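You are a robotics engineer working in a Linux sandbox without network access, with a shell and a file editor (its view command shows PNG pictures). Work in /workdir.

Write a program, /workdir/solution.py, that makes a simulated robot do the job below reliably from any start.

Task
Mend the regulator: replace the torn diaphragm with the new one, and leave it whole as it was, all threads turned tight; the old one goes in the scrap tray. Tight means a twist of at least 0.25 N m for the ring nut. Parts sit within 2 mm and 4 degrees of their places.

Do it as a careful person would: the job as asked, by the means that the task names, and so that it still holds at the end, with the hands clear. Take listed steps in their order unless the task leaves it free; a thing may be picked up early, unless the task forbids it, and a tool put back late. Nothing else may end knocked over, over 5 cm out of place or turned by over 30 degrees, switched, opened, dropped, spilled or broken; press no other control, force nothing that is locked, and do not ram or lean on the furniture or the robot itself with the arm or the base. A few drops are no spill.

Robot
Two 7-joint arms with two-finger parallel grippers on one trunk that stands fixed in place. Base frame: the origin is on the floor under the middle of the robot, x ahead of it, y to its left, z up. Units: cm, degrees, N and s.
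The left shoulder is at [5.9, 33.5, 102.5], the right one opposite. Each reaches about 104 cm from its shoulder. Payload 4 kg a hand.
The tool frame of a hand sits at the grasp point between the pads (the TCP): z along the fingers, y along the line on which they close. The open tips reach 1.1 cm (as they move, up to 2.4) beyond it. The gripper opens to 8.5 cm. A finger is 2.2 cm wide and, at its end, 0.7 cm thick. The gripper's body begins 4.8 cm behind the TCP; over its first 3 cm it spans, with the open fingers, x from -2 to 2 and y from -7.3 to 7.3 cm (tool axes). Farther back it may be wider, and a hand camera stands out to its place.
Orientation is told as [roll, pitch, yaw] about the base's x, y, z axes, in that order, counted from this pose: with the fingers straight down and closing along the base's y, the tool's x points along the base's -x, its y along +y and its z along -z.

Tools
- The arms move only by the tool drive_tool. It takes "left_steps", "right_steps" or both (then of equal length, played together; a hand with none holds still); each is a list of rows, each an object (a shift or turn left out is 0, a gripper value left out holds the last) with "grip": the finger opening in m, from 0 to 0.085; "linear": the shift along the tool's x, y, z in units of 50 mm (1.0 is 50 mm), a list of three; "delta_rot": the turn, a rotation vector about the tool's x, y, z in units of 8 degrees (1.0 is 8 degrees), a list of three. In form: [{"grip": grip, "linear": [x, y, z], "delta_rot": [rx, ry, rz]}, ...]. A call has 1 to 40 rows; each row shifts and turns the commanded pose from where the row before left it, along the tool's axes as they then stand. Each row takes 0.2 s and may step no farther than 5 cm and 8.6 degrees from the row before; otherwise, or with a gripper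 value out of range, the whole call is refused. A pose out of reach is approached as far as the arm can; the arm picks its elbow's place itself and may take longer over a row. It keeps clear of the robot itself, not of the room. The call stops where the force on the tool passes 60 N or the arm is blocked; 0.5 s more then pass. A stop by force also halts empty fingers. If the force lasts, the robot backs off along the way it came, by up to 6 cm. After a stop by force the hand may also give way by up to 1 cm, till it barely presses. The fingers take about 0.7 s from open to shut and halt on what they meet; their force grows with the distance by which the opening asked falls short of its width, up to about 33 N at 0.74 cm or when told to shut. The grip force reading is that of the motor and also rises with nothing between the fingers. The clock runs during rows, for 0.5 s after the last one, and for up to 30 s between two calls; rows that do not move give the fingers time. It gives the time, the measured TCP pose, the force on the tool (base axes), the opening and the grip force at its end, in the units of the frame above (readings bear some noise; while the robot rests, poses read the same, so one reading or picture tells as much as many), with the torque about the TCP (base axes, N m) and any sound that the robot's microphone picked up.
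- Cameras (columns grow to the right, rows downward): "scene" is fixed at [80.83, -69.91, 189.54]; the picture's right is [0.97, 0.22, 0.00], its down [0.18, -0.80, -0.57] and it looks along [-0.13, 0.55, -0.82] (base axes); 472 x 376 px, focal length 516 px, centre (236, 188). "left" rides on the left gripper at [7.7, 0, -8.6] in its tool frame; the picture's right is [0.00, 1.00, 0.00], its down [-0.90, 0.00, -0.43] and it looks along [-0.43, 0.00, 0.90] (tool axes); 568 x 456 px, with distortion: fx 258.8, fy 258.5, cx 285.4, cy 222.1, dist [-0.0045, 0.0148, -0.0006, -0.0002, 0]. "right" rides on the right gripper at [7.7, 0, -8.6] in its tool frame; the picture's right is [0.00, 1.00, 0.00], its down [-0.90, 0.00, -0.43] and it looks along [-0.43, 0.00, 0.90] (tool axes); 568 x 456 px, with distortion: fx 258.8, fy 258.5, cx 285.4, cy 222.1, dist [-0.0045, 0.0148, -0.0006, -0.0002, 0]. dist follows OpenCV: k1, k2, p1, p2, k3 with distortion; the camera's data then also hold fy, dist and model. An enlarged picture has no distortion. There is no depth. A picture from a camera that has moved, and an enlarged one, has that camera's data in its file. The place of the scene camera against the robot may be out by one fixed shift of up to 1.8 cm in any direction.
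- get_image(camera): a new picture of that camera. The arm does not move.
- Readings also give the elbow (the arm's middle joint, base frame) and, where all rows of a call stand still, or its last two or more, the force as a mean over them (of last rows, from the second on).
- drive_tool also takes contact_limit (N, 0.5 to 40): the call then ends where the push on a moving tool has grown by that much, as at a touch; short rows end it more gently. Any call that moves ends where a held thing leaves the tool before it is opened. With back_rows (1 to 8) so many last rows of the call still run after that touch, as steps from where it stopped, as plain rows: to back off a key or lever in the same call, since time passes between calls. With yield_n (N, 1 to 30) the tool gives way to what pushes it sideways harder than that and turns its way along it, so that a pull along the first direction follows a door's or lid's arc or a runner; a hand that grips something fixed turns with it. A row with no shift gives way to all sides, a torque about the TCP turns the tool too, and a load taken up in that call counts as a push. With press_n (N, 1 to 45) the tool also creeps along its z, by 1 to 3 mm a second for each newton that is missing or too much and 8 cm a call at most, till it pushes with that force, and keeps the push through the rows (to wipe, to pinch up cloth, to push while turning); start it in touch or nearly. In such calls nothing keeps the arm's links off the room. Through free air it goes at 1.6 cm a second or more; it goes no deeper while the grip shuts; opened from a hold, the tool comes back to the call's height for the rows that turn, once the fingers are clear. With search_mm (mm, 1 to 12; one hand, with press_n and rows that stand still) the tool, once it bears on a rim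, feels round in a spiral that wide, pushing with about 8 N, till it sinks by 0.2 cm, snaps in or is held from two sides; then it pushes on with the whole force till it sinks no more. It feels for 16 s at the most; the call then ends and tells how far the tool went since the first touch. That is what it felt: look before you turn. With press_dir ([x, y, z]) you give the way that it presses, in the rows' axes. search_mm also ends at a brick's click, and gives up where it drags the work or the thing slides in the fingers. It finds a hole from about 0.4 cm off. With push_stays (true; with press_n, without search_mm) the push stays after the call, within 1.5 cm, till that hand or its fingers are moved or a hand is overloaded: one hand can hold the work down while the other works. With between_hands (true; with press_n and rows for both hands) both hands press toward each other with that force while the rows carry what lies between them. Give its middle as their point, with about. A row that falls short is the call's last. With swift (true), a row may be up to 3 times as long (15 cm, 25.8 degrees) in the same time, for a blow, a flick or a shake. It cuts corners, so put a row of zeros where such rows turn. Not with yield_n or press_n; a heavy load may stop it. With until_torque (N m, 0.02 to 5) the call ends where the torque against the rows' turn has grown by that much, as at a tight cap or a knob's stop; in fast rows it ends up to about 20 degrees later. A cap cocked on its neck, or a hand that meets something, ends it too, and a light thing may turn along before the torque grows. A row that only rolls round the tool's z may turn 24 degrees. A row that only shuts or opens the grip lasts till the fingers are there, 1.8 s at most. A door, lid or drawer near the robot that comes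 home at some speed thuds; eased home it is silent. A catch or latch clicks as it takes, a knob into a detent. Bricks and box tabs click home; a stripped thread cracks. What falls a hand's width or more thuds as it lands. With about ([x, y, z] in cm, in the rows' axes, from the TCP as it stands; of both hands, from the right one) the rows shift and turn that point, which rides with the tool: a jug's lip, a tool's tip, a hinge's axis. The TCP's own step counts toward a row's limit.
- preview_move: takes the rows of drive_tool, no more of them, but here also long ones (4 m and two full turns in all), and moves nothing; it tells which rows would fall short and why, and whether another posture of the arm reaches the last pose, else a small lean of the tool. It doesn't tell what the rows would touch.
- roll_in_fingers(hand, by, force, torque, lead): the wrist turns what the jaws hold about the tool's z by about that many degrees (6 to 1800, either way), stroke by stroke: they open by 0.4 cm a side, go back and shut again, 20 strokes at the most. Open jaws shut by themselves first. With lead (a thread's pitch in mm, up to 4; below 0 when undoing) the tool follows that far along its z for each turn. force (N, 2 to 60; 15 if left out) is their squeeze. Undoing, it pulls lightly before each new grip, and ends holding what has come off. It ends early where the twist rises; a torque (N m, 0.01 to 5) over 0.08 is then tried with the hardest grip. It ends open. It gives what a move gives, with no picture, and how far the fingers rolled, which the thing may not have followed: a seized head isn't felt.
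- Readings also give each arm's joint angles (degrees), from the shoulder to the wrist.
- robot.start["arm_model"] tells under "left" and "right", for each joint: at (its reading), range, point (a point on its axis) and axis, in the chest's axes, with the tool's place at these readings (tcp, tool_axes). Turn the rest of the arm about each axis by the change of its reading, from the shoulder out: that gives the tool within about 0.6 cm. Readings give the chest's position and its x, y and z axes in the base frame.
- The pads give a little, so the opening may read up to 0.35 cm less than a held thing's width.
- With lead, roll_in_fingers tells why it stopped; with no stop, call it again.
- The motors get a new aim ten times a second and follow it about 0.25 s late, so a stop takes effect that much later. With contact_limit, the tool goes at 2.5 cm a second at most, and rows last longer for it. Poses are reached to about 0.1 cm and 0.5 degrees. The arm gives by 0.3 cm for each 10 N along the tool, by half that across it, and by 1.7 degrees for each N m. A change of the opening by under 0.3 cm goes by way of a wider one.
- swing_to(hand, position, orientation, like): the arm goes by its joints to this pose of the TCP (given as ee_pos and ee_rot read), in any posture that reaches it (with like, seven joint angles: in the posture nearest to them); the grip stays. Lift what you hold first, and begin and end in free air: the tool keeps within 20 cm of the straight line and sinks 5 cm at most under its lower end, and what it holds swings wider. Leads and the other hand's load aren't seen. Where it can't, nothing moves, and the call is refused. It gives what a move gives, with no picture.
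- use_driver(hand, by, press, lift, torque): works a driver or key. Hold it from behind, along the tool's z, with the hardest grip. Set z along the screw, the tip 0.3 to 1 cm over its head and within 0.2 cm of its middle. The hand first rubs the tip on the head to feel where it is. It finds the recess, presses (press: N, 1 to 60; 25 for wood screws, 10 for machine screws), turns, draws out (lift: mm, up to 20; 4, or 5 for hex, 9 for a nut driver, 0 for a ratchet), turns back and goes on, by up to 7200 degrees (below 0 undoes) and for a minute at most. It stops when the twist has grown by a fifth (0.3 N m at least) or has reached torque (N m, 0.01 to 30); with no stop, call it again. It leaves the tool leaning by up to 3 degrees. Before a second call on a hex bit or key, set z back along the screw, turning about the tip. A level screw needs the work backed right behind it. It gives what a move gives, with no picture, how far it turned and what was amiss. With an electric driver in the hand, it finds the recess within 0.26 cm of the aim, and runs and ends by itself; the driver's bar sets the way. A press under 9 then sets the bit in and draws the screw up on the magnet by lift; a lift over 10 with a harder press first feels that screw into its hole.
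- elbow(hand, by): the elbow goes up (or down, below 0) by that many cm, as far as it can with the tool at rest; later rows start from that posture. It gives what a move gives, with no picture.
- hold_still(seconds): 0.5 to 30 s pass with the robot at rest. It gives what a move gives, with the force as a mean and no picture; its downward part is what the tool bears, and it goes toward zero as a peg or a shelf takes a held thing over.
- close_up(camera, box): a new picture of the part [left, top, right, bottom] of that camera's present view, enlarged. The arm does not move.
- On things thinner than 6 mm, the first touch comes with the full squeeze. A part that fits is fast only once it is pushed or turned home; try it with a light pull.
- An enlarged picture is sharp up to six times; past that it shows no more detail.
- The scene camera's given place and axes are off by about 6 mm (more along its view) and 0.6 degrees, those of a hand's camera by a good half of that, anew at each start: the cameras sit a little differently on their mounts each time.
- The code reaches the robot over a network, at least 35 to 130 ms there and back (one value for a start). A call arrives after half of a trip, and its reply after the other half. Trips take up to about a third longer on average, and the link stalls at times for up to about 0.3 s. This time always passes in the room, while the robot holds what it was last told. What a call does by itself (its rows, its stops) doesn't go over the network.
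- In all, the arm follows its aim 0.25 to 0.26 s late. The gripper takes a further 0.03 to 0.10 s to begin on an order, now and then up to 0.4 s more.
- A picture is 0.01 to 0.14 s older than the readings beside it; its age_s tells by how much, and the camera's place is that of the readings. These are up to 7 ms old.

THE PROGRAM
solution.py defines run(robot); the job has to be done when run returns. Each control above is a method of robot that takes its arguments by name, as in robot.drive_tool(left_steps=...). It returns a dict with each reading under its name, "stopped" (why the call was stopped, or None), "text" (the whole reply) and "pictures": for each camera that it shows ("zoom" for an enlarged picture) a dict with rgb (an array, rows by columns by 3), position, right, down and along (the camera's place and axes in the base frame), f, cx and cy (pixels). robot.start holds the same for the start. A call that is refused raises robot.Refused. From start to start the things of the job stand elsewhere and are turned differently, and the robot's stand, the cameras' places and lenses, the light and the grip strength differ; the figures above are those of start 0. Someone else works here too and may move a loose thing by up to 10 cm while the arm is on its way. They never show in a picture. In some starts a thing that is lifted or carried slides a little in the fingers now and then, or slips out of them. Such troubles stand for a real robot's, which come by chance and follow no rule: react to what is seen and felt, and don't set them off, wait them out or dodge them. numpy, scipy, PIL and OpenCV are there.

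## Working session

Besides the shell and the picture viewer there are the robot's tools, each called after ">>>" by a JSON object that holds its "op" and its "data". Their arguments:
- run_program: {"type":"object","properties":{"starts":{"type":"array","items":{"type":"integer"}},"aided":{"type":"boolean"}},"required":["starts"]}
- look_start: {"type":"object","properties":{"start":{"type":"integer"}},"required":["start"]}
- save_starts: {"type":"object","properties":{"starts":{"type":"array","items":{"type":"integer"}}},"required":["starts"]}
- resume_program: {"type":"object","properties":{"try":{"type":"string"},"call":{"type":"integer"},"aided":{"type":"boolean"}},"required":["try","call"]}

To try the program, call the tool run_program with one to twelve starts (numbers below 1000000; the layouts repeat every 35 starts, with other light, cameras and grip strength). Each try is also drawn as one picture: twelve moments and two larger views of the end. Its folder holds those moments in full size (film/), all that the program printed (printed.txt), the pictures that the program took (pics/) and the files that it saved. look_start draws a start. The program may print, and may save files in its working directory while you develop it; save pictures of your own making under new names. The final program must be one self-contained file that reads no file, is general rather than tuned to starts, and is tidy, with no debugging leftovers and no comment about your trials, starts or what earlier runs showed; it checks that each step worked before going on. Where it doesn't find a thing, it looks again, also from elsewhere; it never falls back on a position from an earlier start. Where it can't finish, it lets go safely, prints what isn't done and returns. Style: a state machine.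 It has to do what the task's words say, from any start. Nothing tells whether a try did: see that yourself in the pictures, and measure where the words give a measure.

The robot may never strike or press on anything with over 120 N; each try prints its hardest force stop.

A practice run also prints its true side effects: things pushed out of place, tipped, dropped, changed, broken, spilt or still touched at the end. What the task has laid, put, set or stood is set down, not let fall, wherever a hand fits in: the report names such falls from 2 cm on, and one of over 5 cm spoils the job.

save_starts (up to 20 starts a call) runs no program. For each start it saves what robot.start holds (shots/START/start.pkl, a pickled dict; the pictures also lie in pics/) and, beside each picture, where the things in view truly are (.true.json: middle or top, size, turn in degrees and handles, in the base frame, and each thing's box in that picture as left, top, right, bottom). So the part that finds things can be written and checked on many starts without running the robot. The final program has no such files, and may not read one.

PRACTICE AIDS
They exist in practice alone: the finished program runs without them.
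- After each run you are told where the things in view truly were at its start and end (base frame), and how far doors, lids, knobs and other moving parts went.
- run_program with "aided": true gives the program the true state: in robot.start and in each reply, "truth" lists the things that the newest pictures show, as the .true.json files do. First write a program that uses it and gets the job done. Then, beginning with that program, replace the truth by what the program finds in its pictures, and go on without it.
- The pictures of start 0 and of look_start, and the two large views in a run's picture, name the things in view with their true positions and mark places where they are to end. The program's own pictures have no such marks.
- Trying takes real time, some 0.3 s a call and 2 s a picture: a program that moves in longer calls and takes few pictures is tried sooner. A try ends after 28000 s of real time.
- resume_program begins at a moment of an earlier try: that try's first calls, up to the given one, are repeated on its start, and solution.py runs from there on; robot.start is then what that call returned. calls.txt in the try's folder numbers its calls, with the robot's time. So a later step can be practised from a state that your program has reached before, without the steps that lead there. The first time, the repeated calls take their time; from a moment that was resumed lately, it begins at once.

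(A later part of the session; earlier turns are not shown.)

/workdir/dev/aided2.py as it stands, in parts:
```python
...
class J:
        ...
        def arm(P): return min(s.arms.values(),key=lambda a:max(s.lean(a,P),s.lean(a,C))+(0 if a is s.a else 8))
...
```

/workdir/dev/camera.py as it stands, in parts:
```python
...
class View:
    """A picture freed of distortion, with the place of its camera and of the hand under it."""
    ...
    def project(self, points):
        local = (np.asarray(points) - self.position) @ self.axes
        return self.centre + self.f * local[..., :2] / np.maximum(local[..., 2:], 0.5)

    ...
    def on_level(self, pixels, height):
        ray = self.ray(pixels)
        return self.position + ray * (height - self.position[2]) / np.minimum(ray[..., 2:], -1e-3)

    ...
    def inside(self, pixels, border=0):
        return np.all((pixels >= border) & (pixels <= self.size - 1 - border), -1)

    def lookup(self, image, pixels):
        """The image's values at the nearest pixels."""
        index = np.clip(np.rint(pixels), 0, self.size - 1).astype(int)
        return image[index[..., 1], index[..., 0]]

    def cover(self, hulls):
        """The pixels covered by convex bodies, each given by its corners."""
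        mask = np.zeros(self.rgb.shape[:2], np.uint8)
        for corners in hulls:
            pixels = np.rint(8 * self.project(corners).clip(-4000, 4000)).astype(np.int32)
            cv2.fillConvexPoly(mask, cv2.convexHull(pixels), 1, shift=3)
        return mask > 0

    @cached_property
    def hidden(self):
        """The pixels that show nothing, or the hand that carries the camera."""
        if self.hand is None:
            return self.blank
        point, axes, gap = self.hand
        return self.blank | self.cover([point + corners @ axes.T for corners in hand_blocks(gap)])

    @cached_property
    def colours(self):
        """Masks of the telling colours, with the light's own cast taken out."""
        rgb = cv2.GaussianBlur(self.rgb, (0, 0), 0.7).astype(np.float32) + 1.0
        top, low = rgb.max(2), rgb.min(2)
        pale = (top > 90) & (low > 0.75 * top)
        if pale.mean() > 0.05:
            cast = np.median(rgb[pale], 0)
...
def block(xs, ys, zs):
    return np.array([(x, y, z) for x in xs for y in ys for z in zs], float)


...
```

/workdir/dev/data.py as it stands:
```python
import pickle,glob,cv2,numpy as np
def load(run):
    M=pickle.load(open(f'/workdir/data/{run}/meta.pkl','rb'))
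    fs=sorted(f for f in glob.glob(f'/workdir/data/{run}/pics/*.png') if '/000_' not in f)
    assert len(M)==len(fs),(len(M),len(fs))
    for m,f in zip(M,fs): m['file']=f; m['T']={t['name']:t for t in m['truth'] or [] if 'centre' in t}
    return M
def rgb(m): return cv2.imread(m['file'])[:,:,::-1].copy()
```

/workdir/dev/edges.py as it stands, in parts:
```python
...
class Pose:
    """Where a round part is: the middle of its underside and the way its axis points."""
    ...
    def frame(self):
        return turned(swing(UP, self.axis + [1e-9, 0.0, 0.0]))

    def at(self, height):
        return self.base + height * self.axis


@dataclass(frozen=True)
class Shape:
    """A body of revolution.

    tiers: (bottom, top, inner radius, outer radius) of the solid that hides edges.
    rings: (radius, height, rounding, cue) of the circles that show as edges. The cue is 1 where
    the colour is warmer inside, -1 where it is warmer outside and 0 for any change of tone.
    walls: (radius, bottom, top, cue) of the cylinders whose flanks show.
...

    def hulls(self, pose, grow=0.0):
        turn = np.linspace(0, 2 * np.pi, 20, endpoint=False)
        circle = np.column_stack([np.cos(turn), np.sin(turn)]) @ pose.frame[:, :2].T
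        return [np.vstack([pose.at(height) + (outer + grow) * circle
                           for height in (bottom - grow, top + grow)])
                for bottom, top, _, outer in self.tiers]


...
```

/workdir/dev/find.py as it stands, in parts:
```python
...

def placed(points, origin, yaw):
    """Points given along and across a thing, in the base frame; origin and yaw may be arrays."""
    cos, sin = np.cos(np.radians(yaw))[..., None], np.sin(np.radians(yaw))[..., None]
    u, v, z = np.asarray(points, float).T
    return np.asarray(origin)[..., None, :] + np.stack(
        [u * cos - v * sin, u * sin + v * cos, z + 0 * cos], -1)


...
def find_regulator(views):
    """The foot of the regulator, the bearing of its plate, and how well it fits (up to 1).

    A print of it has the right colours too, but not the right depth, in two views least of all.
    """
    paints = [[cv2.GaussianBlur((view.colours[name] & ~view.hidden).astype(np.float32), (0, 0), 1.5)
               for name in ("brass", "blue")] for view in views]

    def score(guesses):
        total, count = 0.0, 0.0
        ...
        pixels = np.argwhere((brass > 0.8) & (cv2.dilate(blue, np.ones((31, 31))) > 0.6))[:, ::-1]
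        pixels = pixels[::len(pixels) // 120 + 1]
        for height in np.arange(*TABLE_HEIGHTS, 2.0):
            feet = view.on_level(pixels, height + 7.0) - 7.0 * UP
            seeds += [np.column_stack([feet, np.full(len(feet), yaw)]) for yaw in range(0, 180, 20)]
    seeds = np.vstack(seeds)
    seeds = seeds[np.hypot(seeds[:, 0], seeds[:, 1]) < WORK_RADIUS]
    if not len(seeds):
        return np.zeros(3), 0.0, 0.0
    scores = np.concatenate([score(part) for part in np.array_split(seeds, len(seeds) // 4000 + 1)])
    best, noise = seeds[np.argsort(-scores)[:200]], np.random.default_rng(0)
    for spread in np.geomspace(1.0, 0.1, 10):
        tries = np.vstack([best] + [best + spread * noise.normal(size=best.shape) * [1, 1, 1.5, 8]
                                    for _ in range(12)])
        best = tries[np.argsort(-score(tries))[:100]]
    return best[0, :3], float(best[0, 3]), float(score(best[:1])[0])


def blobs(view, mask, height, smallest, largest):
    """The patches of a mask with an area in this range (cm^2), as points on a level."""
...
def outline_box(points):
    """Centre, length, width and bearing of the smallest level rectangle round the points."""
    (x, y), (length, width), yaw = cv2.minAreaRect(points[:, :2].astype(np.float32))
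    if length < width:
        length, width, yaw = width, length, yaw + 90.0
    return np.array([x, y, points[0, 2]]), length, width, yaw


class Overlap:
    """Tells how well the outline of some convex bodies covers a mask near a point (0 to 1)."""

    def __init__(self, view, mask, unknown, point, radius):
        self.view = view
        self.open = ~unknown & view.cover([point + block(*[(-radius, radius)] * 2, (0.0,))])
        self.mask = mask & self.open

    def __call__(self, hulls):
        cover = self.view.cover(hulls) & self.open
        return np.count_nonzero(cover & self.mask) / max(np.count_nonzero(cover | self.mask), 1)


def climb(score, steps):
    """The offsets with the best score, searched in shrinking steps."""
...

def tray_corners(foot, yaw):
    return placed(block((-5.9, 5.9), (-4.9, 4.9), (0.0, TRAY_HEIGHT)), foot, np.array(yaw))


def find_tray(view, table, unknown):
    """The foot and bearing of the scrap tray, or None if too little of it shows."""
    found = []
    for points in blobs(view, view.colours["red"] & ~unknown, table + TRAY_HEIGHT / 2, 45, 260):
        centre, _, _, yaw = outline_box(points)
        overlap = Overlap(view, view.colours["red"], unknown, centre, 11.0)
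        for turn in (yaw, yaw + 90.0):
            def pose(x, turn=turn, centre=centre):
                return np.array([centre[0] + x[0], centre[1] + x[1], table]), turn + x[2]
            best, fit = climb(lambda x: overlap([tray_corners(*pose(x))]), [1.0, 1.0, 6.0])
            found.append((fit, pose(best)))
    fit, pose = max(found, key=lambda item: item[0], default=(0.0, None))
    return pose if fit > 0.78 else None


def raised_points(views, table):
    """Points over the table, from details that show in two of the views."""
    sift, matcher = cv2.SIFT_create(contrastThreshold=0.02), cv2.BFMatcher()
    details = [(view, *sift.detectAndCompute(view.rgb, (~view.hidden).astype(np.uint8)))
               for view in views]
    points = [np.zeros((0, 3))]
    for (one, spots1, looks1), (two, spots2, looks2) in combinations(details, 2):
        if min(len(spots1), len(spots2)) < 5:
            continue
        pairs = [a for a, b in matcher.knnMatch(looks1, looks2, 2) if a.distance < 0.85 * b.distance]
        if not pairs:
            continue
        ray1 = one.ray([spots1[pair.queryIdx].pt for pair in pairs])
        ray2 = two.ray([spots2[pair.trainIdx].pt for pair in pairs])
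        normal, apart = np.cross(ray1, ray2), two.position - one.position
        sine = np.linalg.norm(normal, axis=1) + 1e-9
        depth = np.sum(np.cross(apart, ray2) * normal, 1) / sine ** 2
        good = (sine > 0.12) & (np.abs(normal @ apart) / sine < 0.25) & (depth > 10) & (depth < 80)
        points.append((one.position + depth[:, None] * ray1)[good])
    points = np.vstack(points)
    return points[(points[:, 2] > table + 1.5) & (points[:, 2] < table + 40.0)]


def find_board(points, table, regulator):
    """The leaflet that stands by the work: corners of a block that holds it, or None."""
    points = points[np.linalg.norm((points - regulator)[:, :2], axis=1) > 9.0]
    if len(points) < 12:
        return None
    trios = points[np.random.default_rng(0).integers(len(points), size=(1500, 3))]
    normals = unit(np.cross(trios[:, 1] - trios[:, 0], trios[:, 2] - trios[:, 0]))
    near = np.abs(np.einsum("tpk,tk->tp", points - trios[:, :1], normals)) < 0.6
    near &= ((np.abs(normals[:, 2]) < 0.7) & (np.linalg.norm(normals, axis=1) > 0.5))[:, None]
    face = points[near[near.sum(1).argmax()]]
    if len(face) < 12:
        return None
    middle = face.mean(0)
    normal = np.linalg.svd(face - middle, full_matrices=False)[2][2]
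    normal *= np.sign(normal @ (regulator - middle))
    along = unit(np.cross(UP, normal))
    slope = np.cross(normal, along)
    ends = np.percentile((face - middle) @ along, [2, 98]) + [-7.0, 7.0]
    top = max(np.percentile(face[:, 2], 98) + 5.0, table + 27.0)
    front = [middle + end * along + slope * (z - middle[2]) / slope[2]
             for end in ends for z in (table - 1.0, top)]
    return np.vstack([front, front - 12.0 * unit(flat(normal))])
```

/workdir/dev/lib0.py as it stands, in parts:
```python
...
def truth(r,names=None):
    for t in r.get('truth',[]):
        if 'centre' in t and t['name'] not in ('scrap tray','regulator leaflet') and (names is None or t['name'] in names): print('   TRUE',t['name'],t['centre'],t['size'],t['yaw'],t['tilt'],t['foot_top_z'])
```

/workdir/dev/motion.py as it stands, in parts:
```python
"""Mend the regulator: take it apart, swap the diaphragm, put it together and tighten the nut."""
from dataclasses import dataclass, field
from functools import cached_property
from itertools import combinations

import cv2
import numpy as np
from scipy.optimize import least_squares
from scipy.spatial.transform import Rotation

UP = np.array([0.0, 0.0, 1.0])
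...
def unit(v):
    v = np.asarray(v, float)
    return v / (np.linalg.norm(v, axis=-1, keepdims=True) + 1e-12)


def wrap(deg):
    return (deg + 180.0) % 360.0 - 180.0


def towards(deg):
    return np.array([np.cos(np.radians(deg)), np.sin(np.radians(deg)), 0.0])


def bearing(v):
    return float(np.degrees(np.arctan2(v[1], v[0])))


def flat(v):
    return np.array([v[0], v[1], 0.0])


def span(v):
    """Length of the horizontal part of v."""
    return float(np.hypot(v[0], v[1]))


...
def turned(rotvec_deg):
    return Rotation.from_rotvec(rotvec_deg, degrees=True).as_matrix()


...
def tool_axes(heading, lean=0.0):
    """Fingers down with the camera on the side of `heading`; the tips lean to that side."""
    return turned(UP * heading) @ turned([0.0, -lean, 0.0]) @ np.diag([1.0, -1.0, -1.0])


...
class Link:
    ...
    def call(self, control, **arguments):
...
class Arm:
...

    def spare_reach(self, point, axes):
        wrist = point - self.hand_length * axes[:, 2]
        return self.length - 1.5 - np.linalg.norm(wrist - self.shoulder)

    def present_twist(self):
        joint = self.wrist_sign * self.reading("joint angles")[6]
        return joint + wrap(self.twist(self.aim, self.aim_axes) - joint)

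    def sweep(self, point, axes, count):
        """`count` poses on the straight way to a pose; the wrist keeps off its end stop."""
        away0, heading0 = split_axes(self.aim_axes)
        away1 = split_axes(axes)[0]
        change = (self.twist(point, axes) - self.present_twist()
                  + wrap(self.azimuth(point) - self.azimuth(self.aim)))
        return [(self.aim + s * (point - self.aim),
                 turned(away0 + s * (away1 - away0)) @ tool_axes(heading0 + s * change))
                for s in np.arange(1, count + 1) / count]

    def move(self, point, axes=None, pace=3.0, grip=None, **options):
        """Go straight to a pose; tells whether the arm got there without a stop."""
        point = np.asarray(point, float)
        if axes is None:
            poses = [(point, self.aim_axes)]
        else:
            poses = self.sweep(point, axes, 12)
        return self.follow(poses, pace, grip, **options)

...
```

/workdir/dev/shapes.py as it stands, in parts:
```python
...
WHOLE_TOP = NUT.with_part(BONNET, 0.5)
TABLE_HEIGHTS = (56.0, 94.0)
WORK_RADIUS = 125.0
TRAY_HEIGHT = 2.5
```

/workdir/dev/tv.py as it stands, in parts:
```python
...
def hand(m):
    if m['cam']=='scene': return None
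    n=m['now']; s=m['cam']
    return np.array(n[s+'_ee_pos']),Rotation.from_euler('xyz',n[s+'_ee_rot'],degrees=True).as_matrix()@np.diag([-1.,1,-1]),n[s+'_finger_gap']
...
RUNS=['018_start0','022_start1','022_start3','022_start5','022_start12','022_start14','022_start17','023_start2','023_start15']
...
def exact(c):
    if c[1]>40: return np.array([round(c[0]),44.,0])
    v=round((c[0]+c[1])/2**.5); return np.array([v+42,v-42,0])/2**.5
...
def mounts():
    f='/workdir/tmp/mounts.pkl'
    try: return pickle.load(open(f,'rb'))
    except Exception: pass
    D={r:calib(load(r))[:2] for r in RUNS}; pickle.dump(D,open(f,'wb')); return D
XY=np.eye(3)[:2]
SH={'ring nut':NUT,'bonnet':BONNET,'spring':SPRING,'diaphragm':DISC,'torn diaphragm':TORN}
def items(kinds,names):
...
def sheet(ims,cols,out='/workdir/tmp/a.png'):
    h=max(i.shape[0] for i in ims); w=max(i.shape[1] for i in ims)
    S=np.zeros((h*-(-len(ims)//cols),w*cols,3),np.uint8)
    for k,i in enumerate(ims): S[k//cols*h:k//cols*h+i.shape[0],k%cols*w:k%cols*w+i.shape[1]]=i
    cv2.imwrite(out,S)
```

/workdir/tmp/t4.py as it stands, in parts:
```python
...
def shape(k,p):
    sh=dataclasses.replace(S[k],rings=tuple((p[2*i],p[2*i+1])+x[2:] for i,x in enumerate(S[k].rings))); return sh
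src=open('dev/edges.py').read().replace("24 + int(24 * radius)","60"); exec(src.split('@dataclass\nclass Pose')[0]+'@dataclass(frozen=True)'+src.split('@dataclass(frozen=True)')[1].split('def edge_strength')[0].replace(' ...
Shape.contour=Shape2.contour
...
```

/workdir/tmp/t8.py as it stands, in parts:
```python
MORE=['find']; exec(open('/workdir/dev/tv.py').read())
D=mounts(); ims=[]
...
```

View /workdir/tmp/a.png

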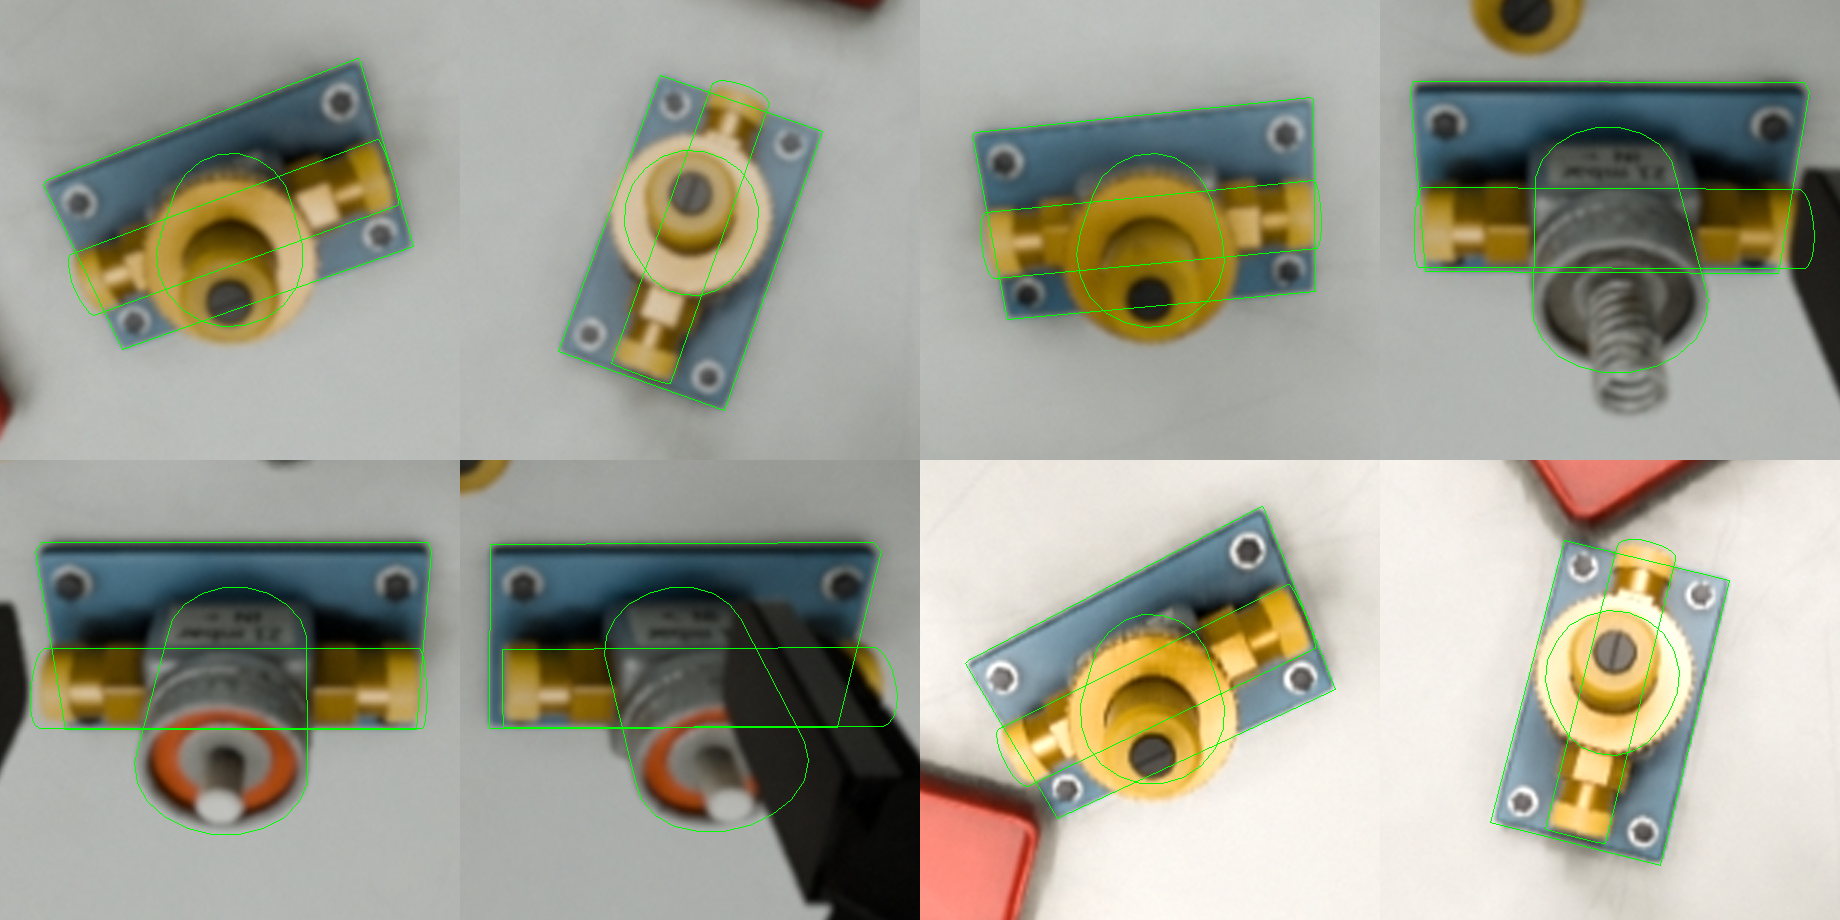

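```bash
cd /workdir && python3 - <<'E'
import re
p='dev/motion.py'; s=open(p).read()
s=s.replace('''from dataclasses import dataclass, field
from functools import cached_property
from itertools import combinations
''','''from collections import Counter
from dataclasses import dataclass, field
from enum import Enum, auto
from functools import cached_property
from itertools import combinations, product
from typing import NamedTuple
''').replace('from scipy.optimize import least_squares\n','')
s=s.replace('''    def spare_reach(self, point, axes):
        wrist = point - self.hand_length * axes[:, 2]
        return self.length - 1.5 - np.linalg.norm(wrist - self.shoulder)
''','''    def spare_reach(self, point, axes):
        wrist = point - self.hand_length * axes[..., 2]
        return self.length - 1.5 - np.linalg.norm(wrist - self.shoulder, axis=-1)

    def drawn_in(self, point, axes):
        """The point, moved level towards the shoulder as far as it lies out of reach."""
        wrist = point - self.hand_length * axes[:, 2] - self.shoulder
        farthest = np.sqrt(max((self.length - 1.5) ** 2 - wrist[2] ** 2, 0.0))
        return point - unit(flat(wrist)) * max(span(wrist) - farthest, 0.0)
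''')
s=s.replace('''    def sweep(self, point, axes, count):
        """`count` poses on the straight way to a pose; the wrist keeps off its end stop."""
''','''    def sweep(self, point, axes):
        """Poses on the straight way to a pose, both ends too; the wrist keeps off its end stop."""
''').replace('''        return [(self.aim + s * (point - self.aim),
                 turned(away0 + s * (away1 - away0)) @ tool_axes(heading0 + s * change))
                for s in np.arange(1, count + 1) / count]
''','''        count = 2 + int(np.linalg.norm(point - self.aim) / 1.5
                        + (abs(change) + np.linalg.norm(away1 - away0)) / 10.0)
        return [(self.aim + s * (point - self.aim),
                 turned(away0 + s * (away1 - away0)) @ tool_axes(heading0 + s * change))
                for s in np.linspace(0.0, 1.0, count)]
''').replace('''        if axes is None:
            poses = [(point, self.aim_axes)]
        else:
            poses = self.sweep(point, axes, 12)
''','''        poses = [(point, self.aim_axes)] if axes is None else self.sweep(point, axes)
''')
open(p,'w').write(s)

p='dev/camera.py'; s=open(p).read()
s=s.replace('''    @cached_property
    def tones(self):''','''    @cached_property
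    def busy(self):
        """The pixels at which the lightness changes sharply."""
        light = np.log(cv2.GaussianBlur(self.rgb.astype(np.float32).mean(2), (0, 0), 1.2) + 20.0)
        return np.hypot(*np.gradient(light)) > 0.018

    @cached_property
    def tones(self):''')
s+='''

class Camera:
    """The camera on a hand. Its place follows from the tool's, with a mount that is measured."""

    def __init__(self, link, arm):
        self.link, self.arm = link, arm
        self.lens = View(link.now["pictures"][arm.side])
        self.offset = arm.axes.T @ (self.lens.position - arm.position)
        self.turn = arm.axes.T @ self.lens.axes
        self.mount = np.zeros(6)
        self.measured = False

    def view(self, picture):
        point, axes = self.arm.position, self.arm.axes
        right, down, along = (axes @ self.turn).T
        picture = dict(picture, position=point + axes @ self.offset,
                       right=right, down=down, along=along)
        return View(picture, self.mount, (point, axes, self.arm.gap))

    def wide(self):
        return self.view(self.link.call("get_image", camera=self.arm.side)["pictures"][self.arm.side])

    def close(self, point, radius):
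        """An enlarged picture of what lies within `radius` of the point."""
        local = (self.arm.axes.T @ (point - self.arm.position) - self.offset) @ self.turn
        scale = self.lens.f / max(local[2], 3.0)
        half = np.minimum(radius * scale * np.array([1.25, 1.0]), self.lens.size / 2 - 1)
        middle = np.clip(self.lens.centre + scale * local[:2], half, self.lens.size - half)
        box = np.concatenate([middle - half, middle + half]).astype(int).tolist()
        return self.view(self.link.call("close_up", camera=self.arm.side, box=box)["pictures"]["zoom"])
'''
open(p,'w').write(s)

p='dev/edges.py'; s=open(p).read()
s=s.replace('''    def hulls(self, pose, grow=0.0):
        turn = np.linspace(0, 2 * np.pi, 20, endpoint=False)
        circle = np.column_stack([np.cos(turn), np.sin(turn)]) @ pose.frame[:, :2].T
        return [np.vstack([pose.at(height) + (outer + grow) * circle
                           for height in (bottom - grow, top + grow)])
                for bottom, top, _, outer in self.tiers]
''','''
class Body(NamedTuple):
    """A shape at a pose."""
    shape: Shape
    pose: Pose

    def hulls(self, grow=0.0):
        turn = np.linspace(0, 2 * np.pi, 16, endpoint=False)
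        circle = np.column_stack([np.cos(turn), np.sin(turn)]) @ self.pose.frame[:, :2].T
        return [np.vstack([self.pose.at(height) + (outer + grow) * circle
                           for height in (bottom - grow, top + grow)])
                for bottom, top, _, outer in self.shape.tiers]

    def distance(self, points):
        height = (points - self.pose.base) @ self.pose.axis
        radius = np.linalg.norm(points - self.pose.at(height[..., None]), axis=-1)
        return np.min([outside([np.maximum(bottom - height, height - top), radius - outer])
                       for bottom, top, _, outer in self.shape.tiers], 0)


class Box(NamedTuple):
    """A box: its middle, its axes and half its sizes."""
    middle: np.ndarray
    axes: np.ndarray
    half: np.ndarray

    def hulls(self, grow=0.0):
        return [self.middle + (block(*[(-1, 1)] * 3) * (self.half + grow)) @ self.axes.T]

    def distance(self, points):
        return outside(np.moveaxis(np.abs((points - self.middle) @ self.axes) - self.half, -1, 0))


def outside(excess):
    """The distance from a solid, given how far points lie beyond each of its bounds."""
    return np.linalg.norm(np.maximum(excess, 0.0), axis=0) + np.minimum(np.max(excess, 0), 0.0)


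def standing_box(foot, yaw, half_length, half_width, height):
    return Box(foot + UP * height / 2, turned(UP * yaw), np.array([half_length, half_width, height / 2]))
''')
s=s.replace('''    def at(self, height):
        return self.base + height * self.axis
''','''    def at(self, height):
        return self.base + height * self.axis

    def seen_from(self, point, axes):
        """This pose in the frame of a tool."""
        return Pose((self.base - point) @ axes, self.axis @ axes)

    def carried_to(self, point, axes):
        """This pose, given in the frame of a tool, in the base frame."""
        return Pose(point + axes @ self.base, axes @ self.axis)
''')
open(p,'w').write(s)
E
cat dev/edges.py | sed -n 85,135p
```

```text
    def hides(self, pose, points, eye):
        """Which of the points lie behind the body."""
        path = (points[:, None] - pose.base
                + unit(eye - points)[:, None] * np.geomspace(0.08, 7.0, 45)[:, None])
        height = path @ pose.axis
        radius = np.linalg.norm(path - height[..., None] * pose.axis, axis=2)
        return np.any([(height > bottom) & (height < top) & (radius > inner) & (radius < outer)
                       for bottom, top, inner, outer in self.tiers], (0, 2))


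class Body(NamedTuple):
    """A shape at a pose."""
    shape: Shape
    pose: Pose

    def hulls(self, grow=0.0):
        turn = np.linspace(0, 2 * np.pi, 16, endpoint=False)
        circle = np.column_stack([np.cos(turn), np.sin(turn)]) @ self.pose.frame[:, :2].T
        return [np.vstack([self.pose.at(height) + (outer + grow) * circle
                           for height in (bottom - grow, top + grow)])
                for bottom, top, _, outer in self.shape.tiers]

    def distance(self, points):
        height = (points - self.pose.base) @ self.pose.axis
        radius = np.linalg.norm(points - self.pose.at(height[..., None]), axis=-1)
        return np.min([outside([np.maximum(bottom - height, height - top), radius - outer])
                       for bottom, top, _, outer in self.shape.tiers], 0)


class Box(NamedTuple):
    """A box: its middle, its axes and half its sizes."""
    middle: np.ndarray
    axes: np.ndarray
    half: np.ndarray

    def hulls(self, grow=0.0):
        return [self.middle + (block(*[(-1, 1)] * 3) * (self.half + grow)) @ self.axes.T]

    def distance(self, points):
        return outside(np.moveaxis(np.abs((points - self.middle) @ self.axes) - self.half, -1, 0))


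def outside(excess):
    """The distance from a solid, given how far points lie beyond each of its bounds."""
    return np.linalg.norm(np.maximum(excess, 0.0), axis=0) + np.minimum(np.max(excess, 0), 0.0)


def standing_box(foot, yaw, half_length, half_width, height):
    return Box(foot + UP * height / 2, turned(UP * yaw), np.array([half_length, half_width, height / 2]))
```

```bash
cd /workdir && python3 - <<'E'
p='dev/edges.py'; s=open(p).read()
s=s.replace('''        return np.min([outside([np.maximum(bottom - height, height - top), radius - outer])
                       for bottom, top, _, outer in self.shape.tiers], 0)''','''        return np.min([outside([np.maximum(bottom - height, height - top),
                                np.maximum(radius - outer, (inner or -outer) - radius)])
                       for bottom, top, inner, outer in self.shape.tiers], 0)''')
open(p,'w').write(s)
p='dev/shapes.py'; s=open(p).read()
s=s.replace('''TABLE_HEIGHTS = (56.0, 94.0)
WORK_RADIUS = 125.0
TRAY_HEIGHT = 2.5
''','''PORTS = Shape(tiers=((-6.1, 6.1, 0.0, 1.25),), rings=())
''')
open(p,'w').write(s)
p='dev/find.py'; s=open(p).read()
s=s.replace('''def placed(points''','''TABLE_HEIGHTS = (56.0, 94.0)  # the range that is searched
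WORK_RADIUS = 125.0
TRAY_HALF, TRAY_HEIGHT, TRAY_FLOOR = (5.95, 4.95), 2.5, 0.4
BOARD_LENGTH, BOARD_HEIGHT = 44.0, 27.0


def placed(points''')
s=s.replace('''    """The foot of the regulator, the bearing of its plate, and how well it fits (up to 1).''','''    """The foot of the regulator and how well it fits (up to 1).''')
s=s.replace("return np.zeros(3), 0.0, 0.0","return np.zeros(3), 0.0").replace("return best[0, :3], float(best[0, 3]), float(score(best[:1])[0])","return best[0, :3], float(score(best[:1])[0])")
s=s.replace('''class Overlap:''','''def plate_bearing(views, foot):
    """Which way the regulator's blue plate runs."""
    points = np.vstack([view.on_level(np.argwhere(view.colours["blue"] & ~view.hidden)[:, ::-1],
                                      foot[2] + 0.6) for view in views]) - foot
    points = points[np.hypot(points[:, 0], points[:, 1]) < 8.5]
    return float(max(np.arange(0.0, 180.0, 0.5), key=lambda yaw: np.sum(np.clip(
        (np.array([6.5, 3.8]) - np.abs(points @ turned(UP * yaw))[:, :2]).min(1), -1.0, 0.3))))


class Overlap:''')
i=s.index('def tray_corners'); j=s.index('def raised_points')
s=s[:i]+'''def find_tray(view, table, unknown):
    """How well the scrap tray shows (0 to 1), and the box that it fills."""
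    found = [(0.0, None)]
    for points in blobs(view, view.colours["red"] & ~unknown, table + TRAY_HEIGHT / 2, 45, 260):
        centre, _, _, yaw = outline_box(points)
        foot = flat(centre) + UP * table
        overlap = Overlap(view, view.colours["red"], unknown, centre, 11.0)
        for turn in (yaw, yaw + 90.0):
            def box(x, foot=foot, turn=turn):
                return standing_box(foot + flat(x), turn + x[2], *TRAY_HALF, TRAY_HEIGHT)
            best, fit = climb(lambda x: overlap(box(x).hulls()), [1.0, 1.0, 6.0])
            found.append((fit, box(best)))
    return max(found, key=lambda item: item[0])


'''+s[j:]
i=s.index('    ends = np.percentile')
s=s[:i]+'''    first, last = np.percentile((face - middle) @ along, [2, 98])
    ends = np.array([min(first - 5.0, last - BOARD_LENGTH), max(last + 5.0, first + BOARD_LENGTH)])
    top = max(np.percentile(face[:, 2], 98) + 3.0, table + BOARD_HEIGHT)
    heights = (np.array([table - 1.0, top]) - middle[2]) / slope[2]
    return Box(middle + ends.mean() * along + heights.mean() * slope - 6.0 * normal,
               np.column_stack([along, slope, normal]),
               np.array([np.ptp(ends) / 2, np.ptp(heights) / 2, 6.0]))


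class TableMap:
    """A grid over the table round the regulator: where it is bare, and where it ends."""

    STEP, COUNT = 0.5, 181

    def __init__(self, views, foot):
        steps = self.STEP * (np.arange(self.COUNT) - self.COUNT // 2)
        self.points = foot + np.stack(np.meshgrid(steps, steps, [0.0], indexing="ij"), -1)[:, :, 0]
        near = np.linalg.norm(self.points - foot, axis=2) < 13.0
        bare = np.zeros(near.shape, bool)
        for view in views:
            pixels = view.project(self.points)
            plain = view.colours["grey"] & ~view.busy & ~view.hidden
            plain = view.inside(pixels) & view.lookup(cv2.erode(plain.astype(np.uint8), None), pixels)
            light = view.lookup(view.rgb.mean(2), pixels)
            if np.any(plain & near):
                plain = plain & (light > 0.75 * np.median(light[(plain & near) > 0]))
                _, labels = cv2.connectedComponents(plain.astype(np.uint8), connectivity=4)
                bare |= labels == np.bincount(labels[(plain & near) > 0]).argmax()
        top = np.zeros(near.shape, np.uint8)
        cv2.fillConvexPoly(top, cv2.convexHull(np.argwhere(bare | near)[:, ::-1].astype(np.int32)), 1)
        self.bare_radius, self.to_edge = (
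            self.STEP * cv2.distanceTransform(np.pad(mask.astype(np.uint8), 1), cv2.DIST_L2, 5)[1:-1, 1:-1]
            for mask in (bare, top))

    def holds(self, point):
        index = np.rint((point - self.points[0, 0])[:2] / self.STEP).clip(0, self.COUNT - 1)
        return self.to_edge[tuple(index.astype(int))] > 0
'''
s=s.replace('''    """The leaflet that stands by the work: corners of a block that holds it, or None."""''','''    """A box round the leaflet that stands by the work, or None."""''')
open(p,'w').write(s)
E
cat > tmp/t7.py <<'E'
MORE=['find']; exec(open('/workdir/dev/tv.py').read())
D=mounts(); ims=[]
for r in RUNS:
    M=load(r); V=[view(m,D[r][0]) for m in M if m['tag'] in('calib','survey')]; T={}
    for m in M[:22]: T.update(m['T'])
    C=exact(D[r][1])+UP*74; y=plate_bearing(V,C); pts=raised_points(V,74); B=find_board(pts,74,C); L=T['regulator leaflet']
    tr=[find_tray(v,74,v.hidden) for v in V]
    print(r,wrap(2*(y-T['ring nut']['yaw']))/2,B.half,[None if t is None else (round(q,2),round(span(t.middle-T['scrap tray']['centre']),2),round(wrap(2*(bearing(t.axes[:,0])-T['scrap tray']['yaw']))/2)) for q,t in tr][:5])
    tm=TableMap(V,C); im=np.dstack([(tm.to_edge>0)*120,np.clip(tm.bare_radius*25,0,255),(tm.bare_radius>0)*90]).astype(np.uint8)
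    im[B.distance(tm.points)<0]//=2
    ims.append(cv2.resize(im[::-1,::-1],None,fx=2,fy=2,interpolation=0))
    o=cv2.remap(V[-1].rgb[:,:,::-1].copy(),V[-1].project(tm.points).astype(np.float32),None,1); ims.append(cv2.resize(o[::-1,::-1],None,fx=2,fy=2))
sheet(ims,6)
E
export OMP_NUM_THREADS=1; python3 tmp/t7.py
```

```text
018_start0 -18.0 [36.55 16.26  6.  ] [(np.float64(0.97), 0.07, 0), None, (np.float64(0.95), 0.09, 0), (np.float64(0.97), 0.38, 0), None]
022_start1 27.0 [30.98 16.09  6.  ] [(np.float64(0.93), 0.2, 0), (np.float64(0.97), 0.2, 0), (np.float64(0.98), 0.29, 0), (np.float64(0.94), 0.17, 0)]
022_start3 31.0 [34.95 16.29  6.  ] [(np.float64(0.95), 0.18, 0), (np.float64(0.95), 0.06, 0), (np.float64(0.92), 0.19, 2), (np.float64(0.94), 0.19, 1)]
022_start5 30.0 [32.32 16.11  6.  ] [(np.float64(0.94), 0.14, 0), (np.float64(0.94), 0.23, 0), (np.float64(0.95), 0.1, 0), (np.float64(0.96), 0.13, 1)]
022_start12 0.5 [29.27 16.21  6.  ] [(np.float64(0.98), 0.05, 0), (np.float64(0.96), 0.06, 0), (np.float64(0.95), 0.33, 1), (np.float64(0.98), 0.07, 0)]
022_start14 26.5 [26.07 16.41  6.  ] [(np.float64(0.95), 0.25, 0), (np.float64(0.94), 0.13, 1), (np.float64(0.96), 0.04, 1), (np.float64(0.96), 0.07, 1)]
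022_start17 31.0 [34.62 16.32  6.  ] [(np.float64(0.91), 0.37, 0), (np.float64(0.96), 0.36, 2), (np.float64(0.97), 0.31, -1), (np.float64(0.93), 0.22, 1)]
023_start2 43.0 [34.62 16.14  6.  ] [None, (np.float64(0.97), 0.1, -1), (np.float64(0.95), 1.43, -89), (np.float64(0.96), 0.38, 2)]
023_start15 0.0 [37.76 16.62  6.  ] [(np.float64(0.96), 0.43, 0), (np.float64(0.93), 0.15, 0), (np.float64(0.96), 0.04, 0), (np.float64(0.95), 0.16, -1)]
```

View /workdir/tmp/a.png

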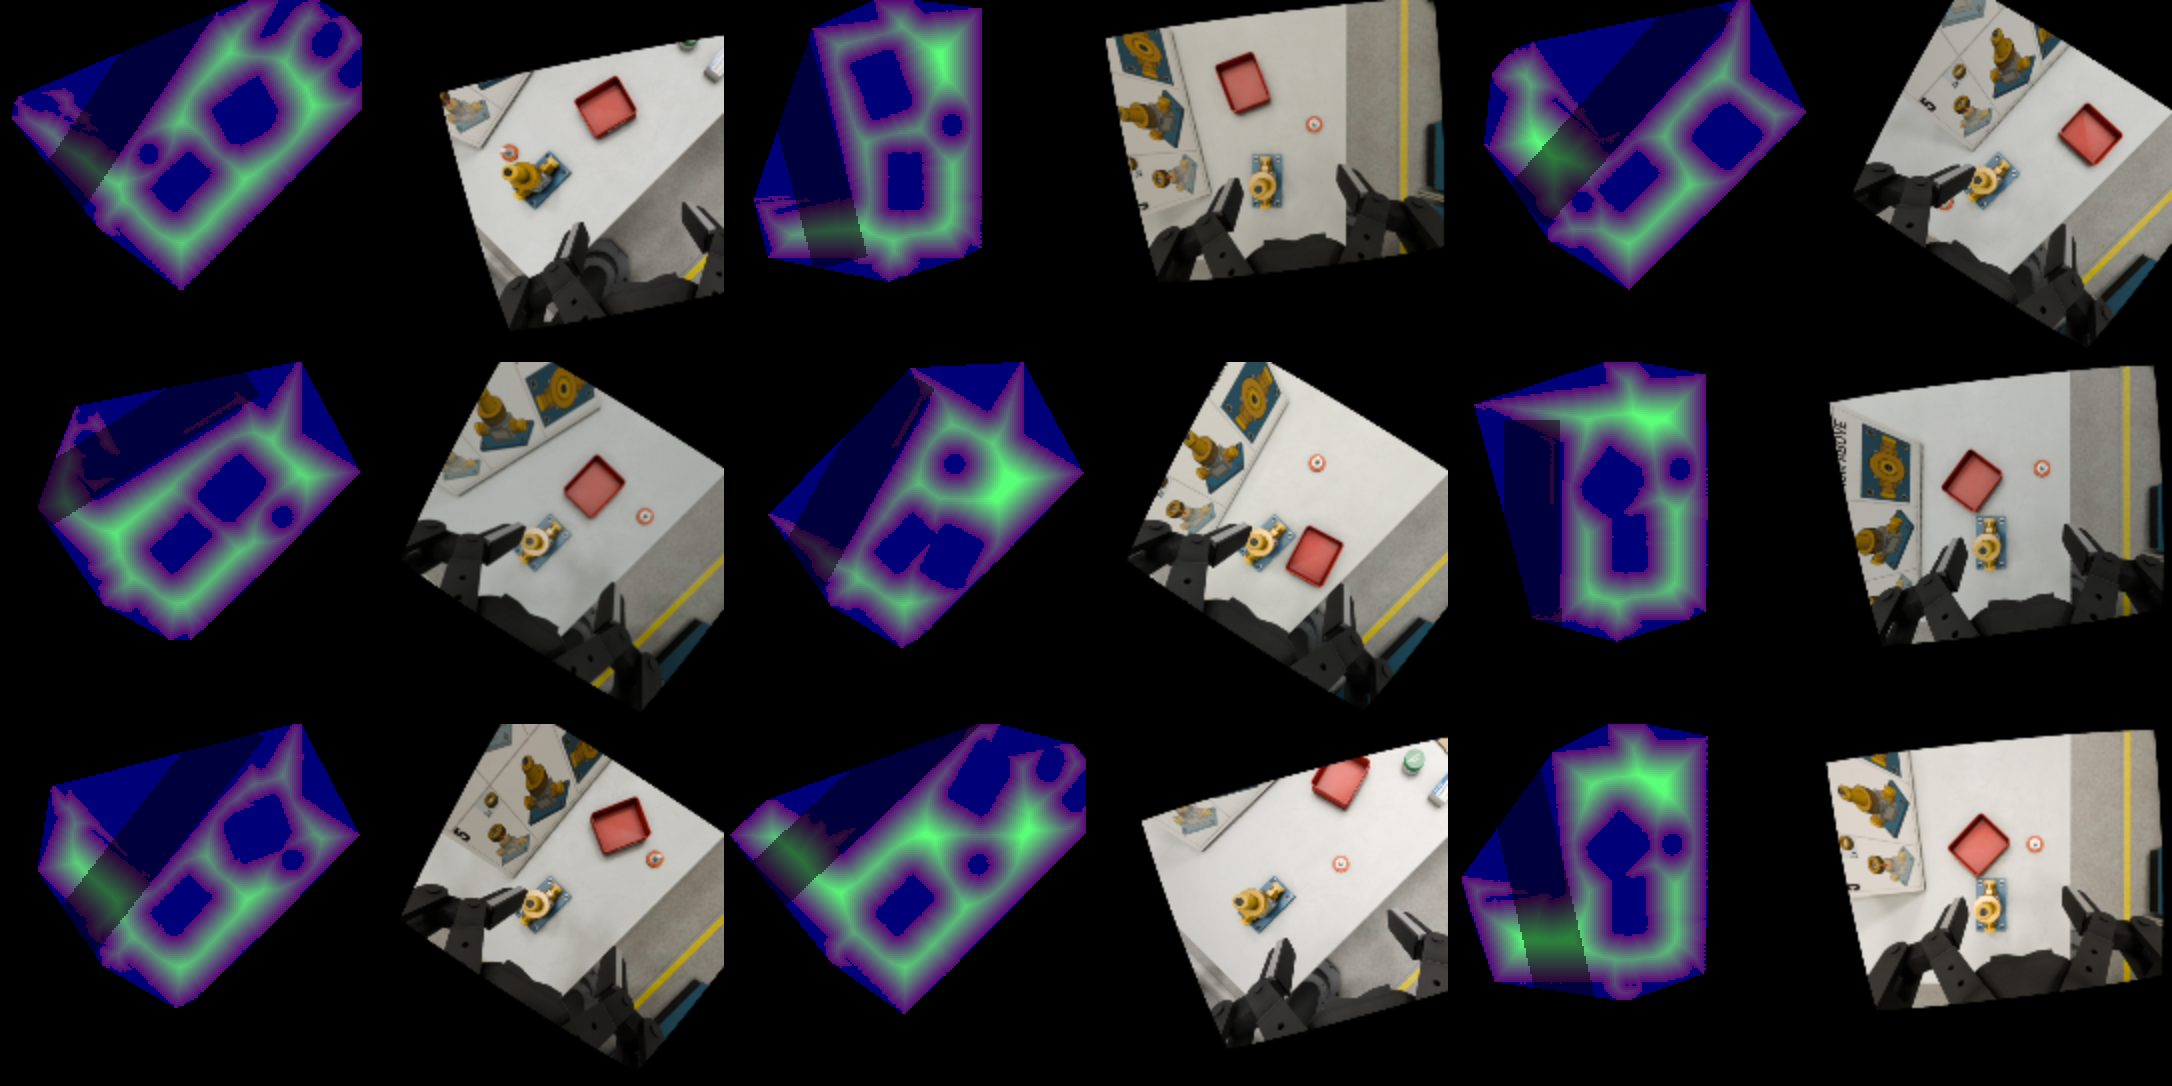

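```bash
cd /workdir && cat > tmp/t6.py <<'E'
MORE=['find']; exec(open('/workdir/dev/tv.py').read())
D=mounts()
for r in RUNS:
    M=load(r); V=[view(m,D[r][0]) for m in M if m['tag'] in('calib','survey')]
    C=exact(D[r][1])+UP*74; y0=[m['T']['ring nut']['yaw'] for m in M if 'ring nut' in m['T']][0]
    print(r,wrap(2*(plate_bearing(V,C)-y0))/2,end=' | ')
E
export OMP_NUM_THREADS=1; python3 tmp/t6.py
cat > dev/bench.py <<'E'


# ---------------------------------------------------------------- what is known of the bench

SEAT_HEIGHT = 5.5       # of the diaphragm's seat over the table
NUT_TIGHT = 5.4         # of the nut's underside when it is screwed home
THREAD_LENGTH, THREAD_PITCH = 0.6, 0.2


class Grip(NamedTuple):
    """A way to hold a part: the tips go `depth` past the point of its axis at `height`."""
    width: float
    height: float
    depth: float


@dataclass(eq=False)
class Part:
    """A loose part. Its pose is None while nobody knows where it is."""
    name: str
    shape: Shape
    colour: str
    fitted_height: float  # of its underside over the table, when put into the regulator
    grips: tuple
    release_tilts: tuple  # the tilts from which it is let go, best first
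    pose: Pose = None

    @property
    def body(self):
        return Body(self.shape, self.pose)

    @property
    def middle(self):
        return self.pose.at(self.shape.height / 2)


class Bench:
    """The regulator, its parts and what stands round them."""

    def __init__(self):
        stem, rim = Grip(1.19, 1.6, 0.53), Grip(4.15, 0.2, 0.9)
        self.nut = Part("ring nut", NUT, "brass", NUT_TIGHT + THREAD_LENGTH,
                        (Grip(5.68, 0.8, 0.55),), (0, 10, 20, 30, 40, 50, 90, 80))
        self.bonnet = Part("bonnet", BONNET, "brass", SEAT_HEIGHT + 0.4,
                           (Grip(2.97, 2.7, 0.7),), (0, 10))
        self.spring = Part("spring", SPRING, "grey", SEAT_HEIGHT + 0.6,
                           (Grip(1.95, 1.9, 0.6),), (0, 5))
        self.new = Part("new diaphragm", DISC, "orange", SEAT_HEIGHT,
                        (stem, rim), (0, 10, 20, 30, 40, 50))
        self.old = Part("torn diaphragm", TORN, "grey", SEAT_HEIGHT,
                        (stem, rim), tuple(range(0, 140, 10)))
        self.whole = [self.new, self.spring, self.bonnet, self.nut]
        self.parts = [*self.whole, self.old]
        self.stack = []  # the parts in the regulator, from the bottom up
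        self.foot = self.yaw = self.tray = self.board = self.map = None

    @property
    def table(self):
        return self.foot[2]

    def fitted_pose(self, part):
        return Pose(self.foot + UP * part.fitted_height)

    def in_tray(self, part):
        return self.tray is not None and self.tray.distance(flat(part.middle)
                                                            + UP * self.tray.middle[2]) < -0.5

    def housing(self):
        """The regulator's body with its ports."""
        return [Body(NECK, Pose(self.foot + UP * SEAT_HEIGHT)),
                standing_box(self.foot, self.yaw, 2.6, 2.2, 4.4),
                Body(PORTS, Pose(self.foot + UP * 2.8, towards(self.yaw)))]

    def plate(self, height=0.6):
        return standing_box(self.foot, self.yaw, 6.5, 3.8, height)

    def bodies(self, without=None):
        return [part.body for part in self.parts if part.pose and part is not without]

    def obstacles(self, without=None):
        """The solids on the table, each with the berth that it is given."""
        solids = [(self.board, 2.5)] if self.board else []
        if self.yaw is None:
            return solids
        solids += [*zip(self.housing(), (0.1, 0.5, 0.5)), (self.plate(1.0), 0.2)]
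        solids += [(part.body, 0.05 if part in self.stack else 0.9)
                   for part in self.parts if part.pose and part is not without]
        if self.tray:
            middle, axes, half = self.tray
            solids.append((standing_box(middle - UP * half[2], bearing(axes[:, 0]), *half[:2],
                                        TRAY_FLOOR), 0.1))
            for way, side in product(np.eye(3)[:2], (-1, 1)):
                solids.append((Box(middle + axes @ (side * way * (half - 0.15)), axes,
                                   np.where(way, 0.15, half)), 0.9))
        return solids

    def room(self, points, without=None, care=1.0):
        """How far each point keeps outside the berths of the table and of all that is on it."""
        return np.min([points[..., 2] - self.table - 0.12 * care]
                      + [solid.distance(points) - care * berth
                         for solid, berth in self.obstacles(without)], 0)

    def occluders(self, without=None):
        """The round things that may hide a part's edges."""
        return [solid for solid in self.housing() if isinstance(solid, Body)] + self.bodies(without)

    def explained(self, view, without=None):
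        """The pixels that show the hand, the housing, the leaflet or a part whose place is known."""
        solids = self.housing() + self.bodies(without) + ([self.board] if self.board else [])
        return view.hidden | view.cover([hull for solid in solids for hull in solid.hulls(0.2)])

    def free_spots(self, part, reachable):
        """Places on the bare table for a part: near the regulator, roomy and far from the edge."""
        points = self.map.points[::2, ::2].reshape(-1, 3)
        bare, to_edge = self.map.bare_radius[::2, ::2].ravel(), self.map.to_edge[::2, ::2].ravel()
        room = np.min([bare] + [solid.distance(points + UP * 0.3)
                                for solid, _ in self.obstacles(part)], 0) - part.shape.radius
        cost = (np.linalg.norm(points - self.foot, axis=1) + 2.0 * np.maximum(4.5 - room, 0.0)
                + 0.7 * np.maximum(10.0 - to_edge, 0.0))
        cost[(room < 2.0) | ~reachable(points)] = np.inf
        spots = []
        while len(spots) < 14 and np.isfinite(cost.min()):
            spots.append(points[cost.argmin()])
            cost[np.linalg.norm(points - spots[-1], axis=1) < 4.5] = np.inf
        return spots
E
```

```text
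018_start0 0.0 | 022_start1 0.0 | 022_start3 0.0 | 022_start5 0.0 | 022_start12 0.5 | 022_start14 0.5 | 022_start17 0.0 | 023_start2 0.0 | 023_start15 0.0 | 
```

```bash
cd /workdir && cat runs/*/printed.txt 2>/dev/null | grep '!' | sed 's/^ *! [0-9.]* //' | sed 's/[0-9][0-9.]*/N/g' | sort | uniq -c | sort -rn | cut -c1-420 | head -20; ls runs; python3 - <<'E'
import pickle
st=pickle.load(open('shots/0/start.pkl','rb')); print(st.keys()); print(st['arm_model']['left'])
E
```

```text
      1 transfer ring nut right lean N    ! N ['stopped in row N (right hand): the torque grew by the amount asked; the commanded pose is now the measured one']
      1 transfer ring nut right lean N    ! N ['stopped in row N (right hand): the held thing left the tool; the commanded pose is now the measured one']
      1 ['stopped in row N (right hand): the torque grew by the amount asked; the commanded pose is now the measured one']
      1 ['stopped in row N (left hand): the torque grew by the amount asked; the commanded pose is now the measured one']
      1 ['stopped in row N (left hand): the held thing left the tool; the commanded pose is now the measured one']
002_start0
003_start0
004_start0
005_start0
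006_start0
007_start0
008_start0
009_start0
010_start0
011_start0
012_start0
013_start0
014_start0
015_start0
016_start0
017_start0
018_start0
019_start0
020_start0
021_start0
022_start1
022_start12
022_start14
022_start17
022_start3
022_start5
023_start15
023_start2
dict_keys(['stopped', 'text', 't', 'left_ee_pos', 'left_ee_rot', 'left_ft_force', 'left_wrist_torque', 'left_finger_gap', 'left_gripper_force', 'left_joint angles', 'left_elbow', 'right_ee_pos', 'right_ee_rot', 'right_ft_force', 'right_wrist_torque', 'right_finger_gap', 'right_gripper_force', 'right_joint angles', 'right_elbow', 'chest position', 'chest axes', 'pictures', 'arm_model'])
{'at': [-5.95, 15.45, -38.11, 86.63, 9.58, 81.22, 147.36], 'range': [[-175.0, 175.0], [-126.0, 126.0], [-175.0, 175.0], [2.0, 145.0], [-175.0, 175.0], [-117.0, 117.0], [-175.0, 175.0]], 'point': [[6.0, 33.0, -12.84], [5.94, 33.53, 0.0], [11.45, 34.75, 20.28], [16.7, 34.79, 40.66], [33.73, 23.15, 37.58], [42.54, 17.49, 35.97], [42.53, 17.48, 19.22]], 'axis': [[0.0, 0.0, -1.0], [-0.1037, 0.9946, 0.0], [0.265, 0.0276, 0.9639], [0.5101, 0.8443, -0.1644], [0.8324, -0.5327, -0.1527], [0.539, 0.8423, 0.0001], [0.0001, 0.0001, -1.0]], 'slides': [False, False, False, False, False, False, False], 'tcp': [42.53, 17.48, 5.02], 'tool_axes': [[-1.0, -0.0004, -0.0001], [-0.0004, 1.0, 0.0001], [0.0001, 0.0001, -1.0]]}
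```

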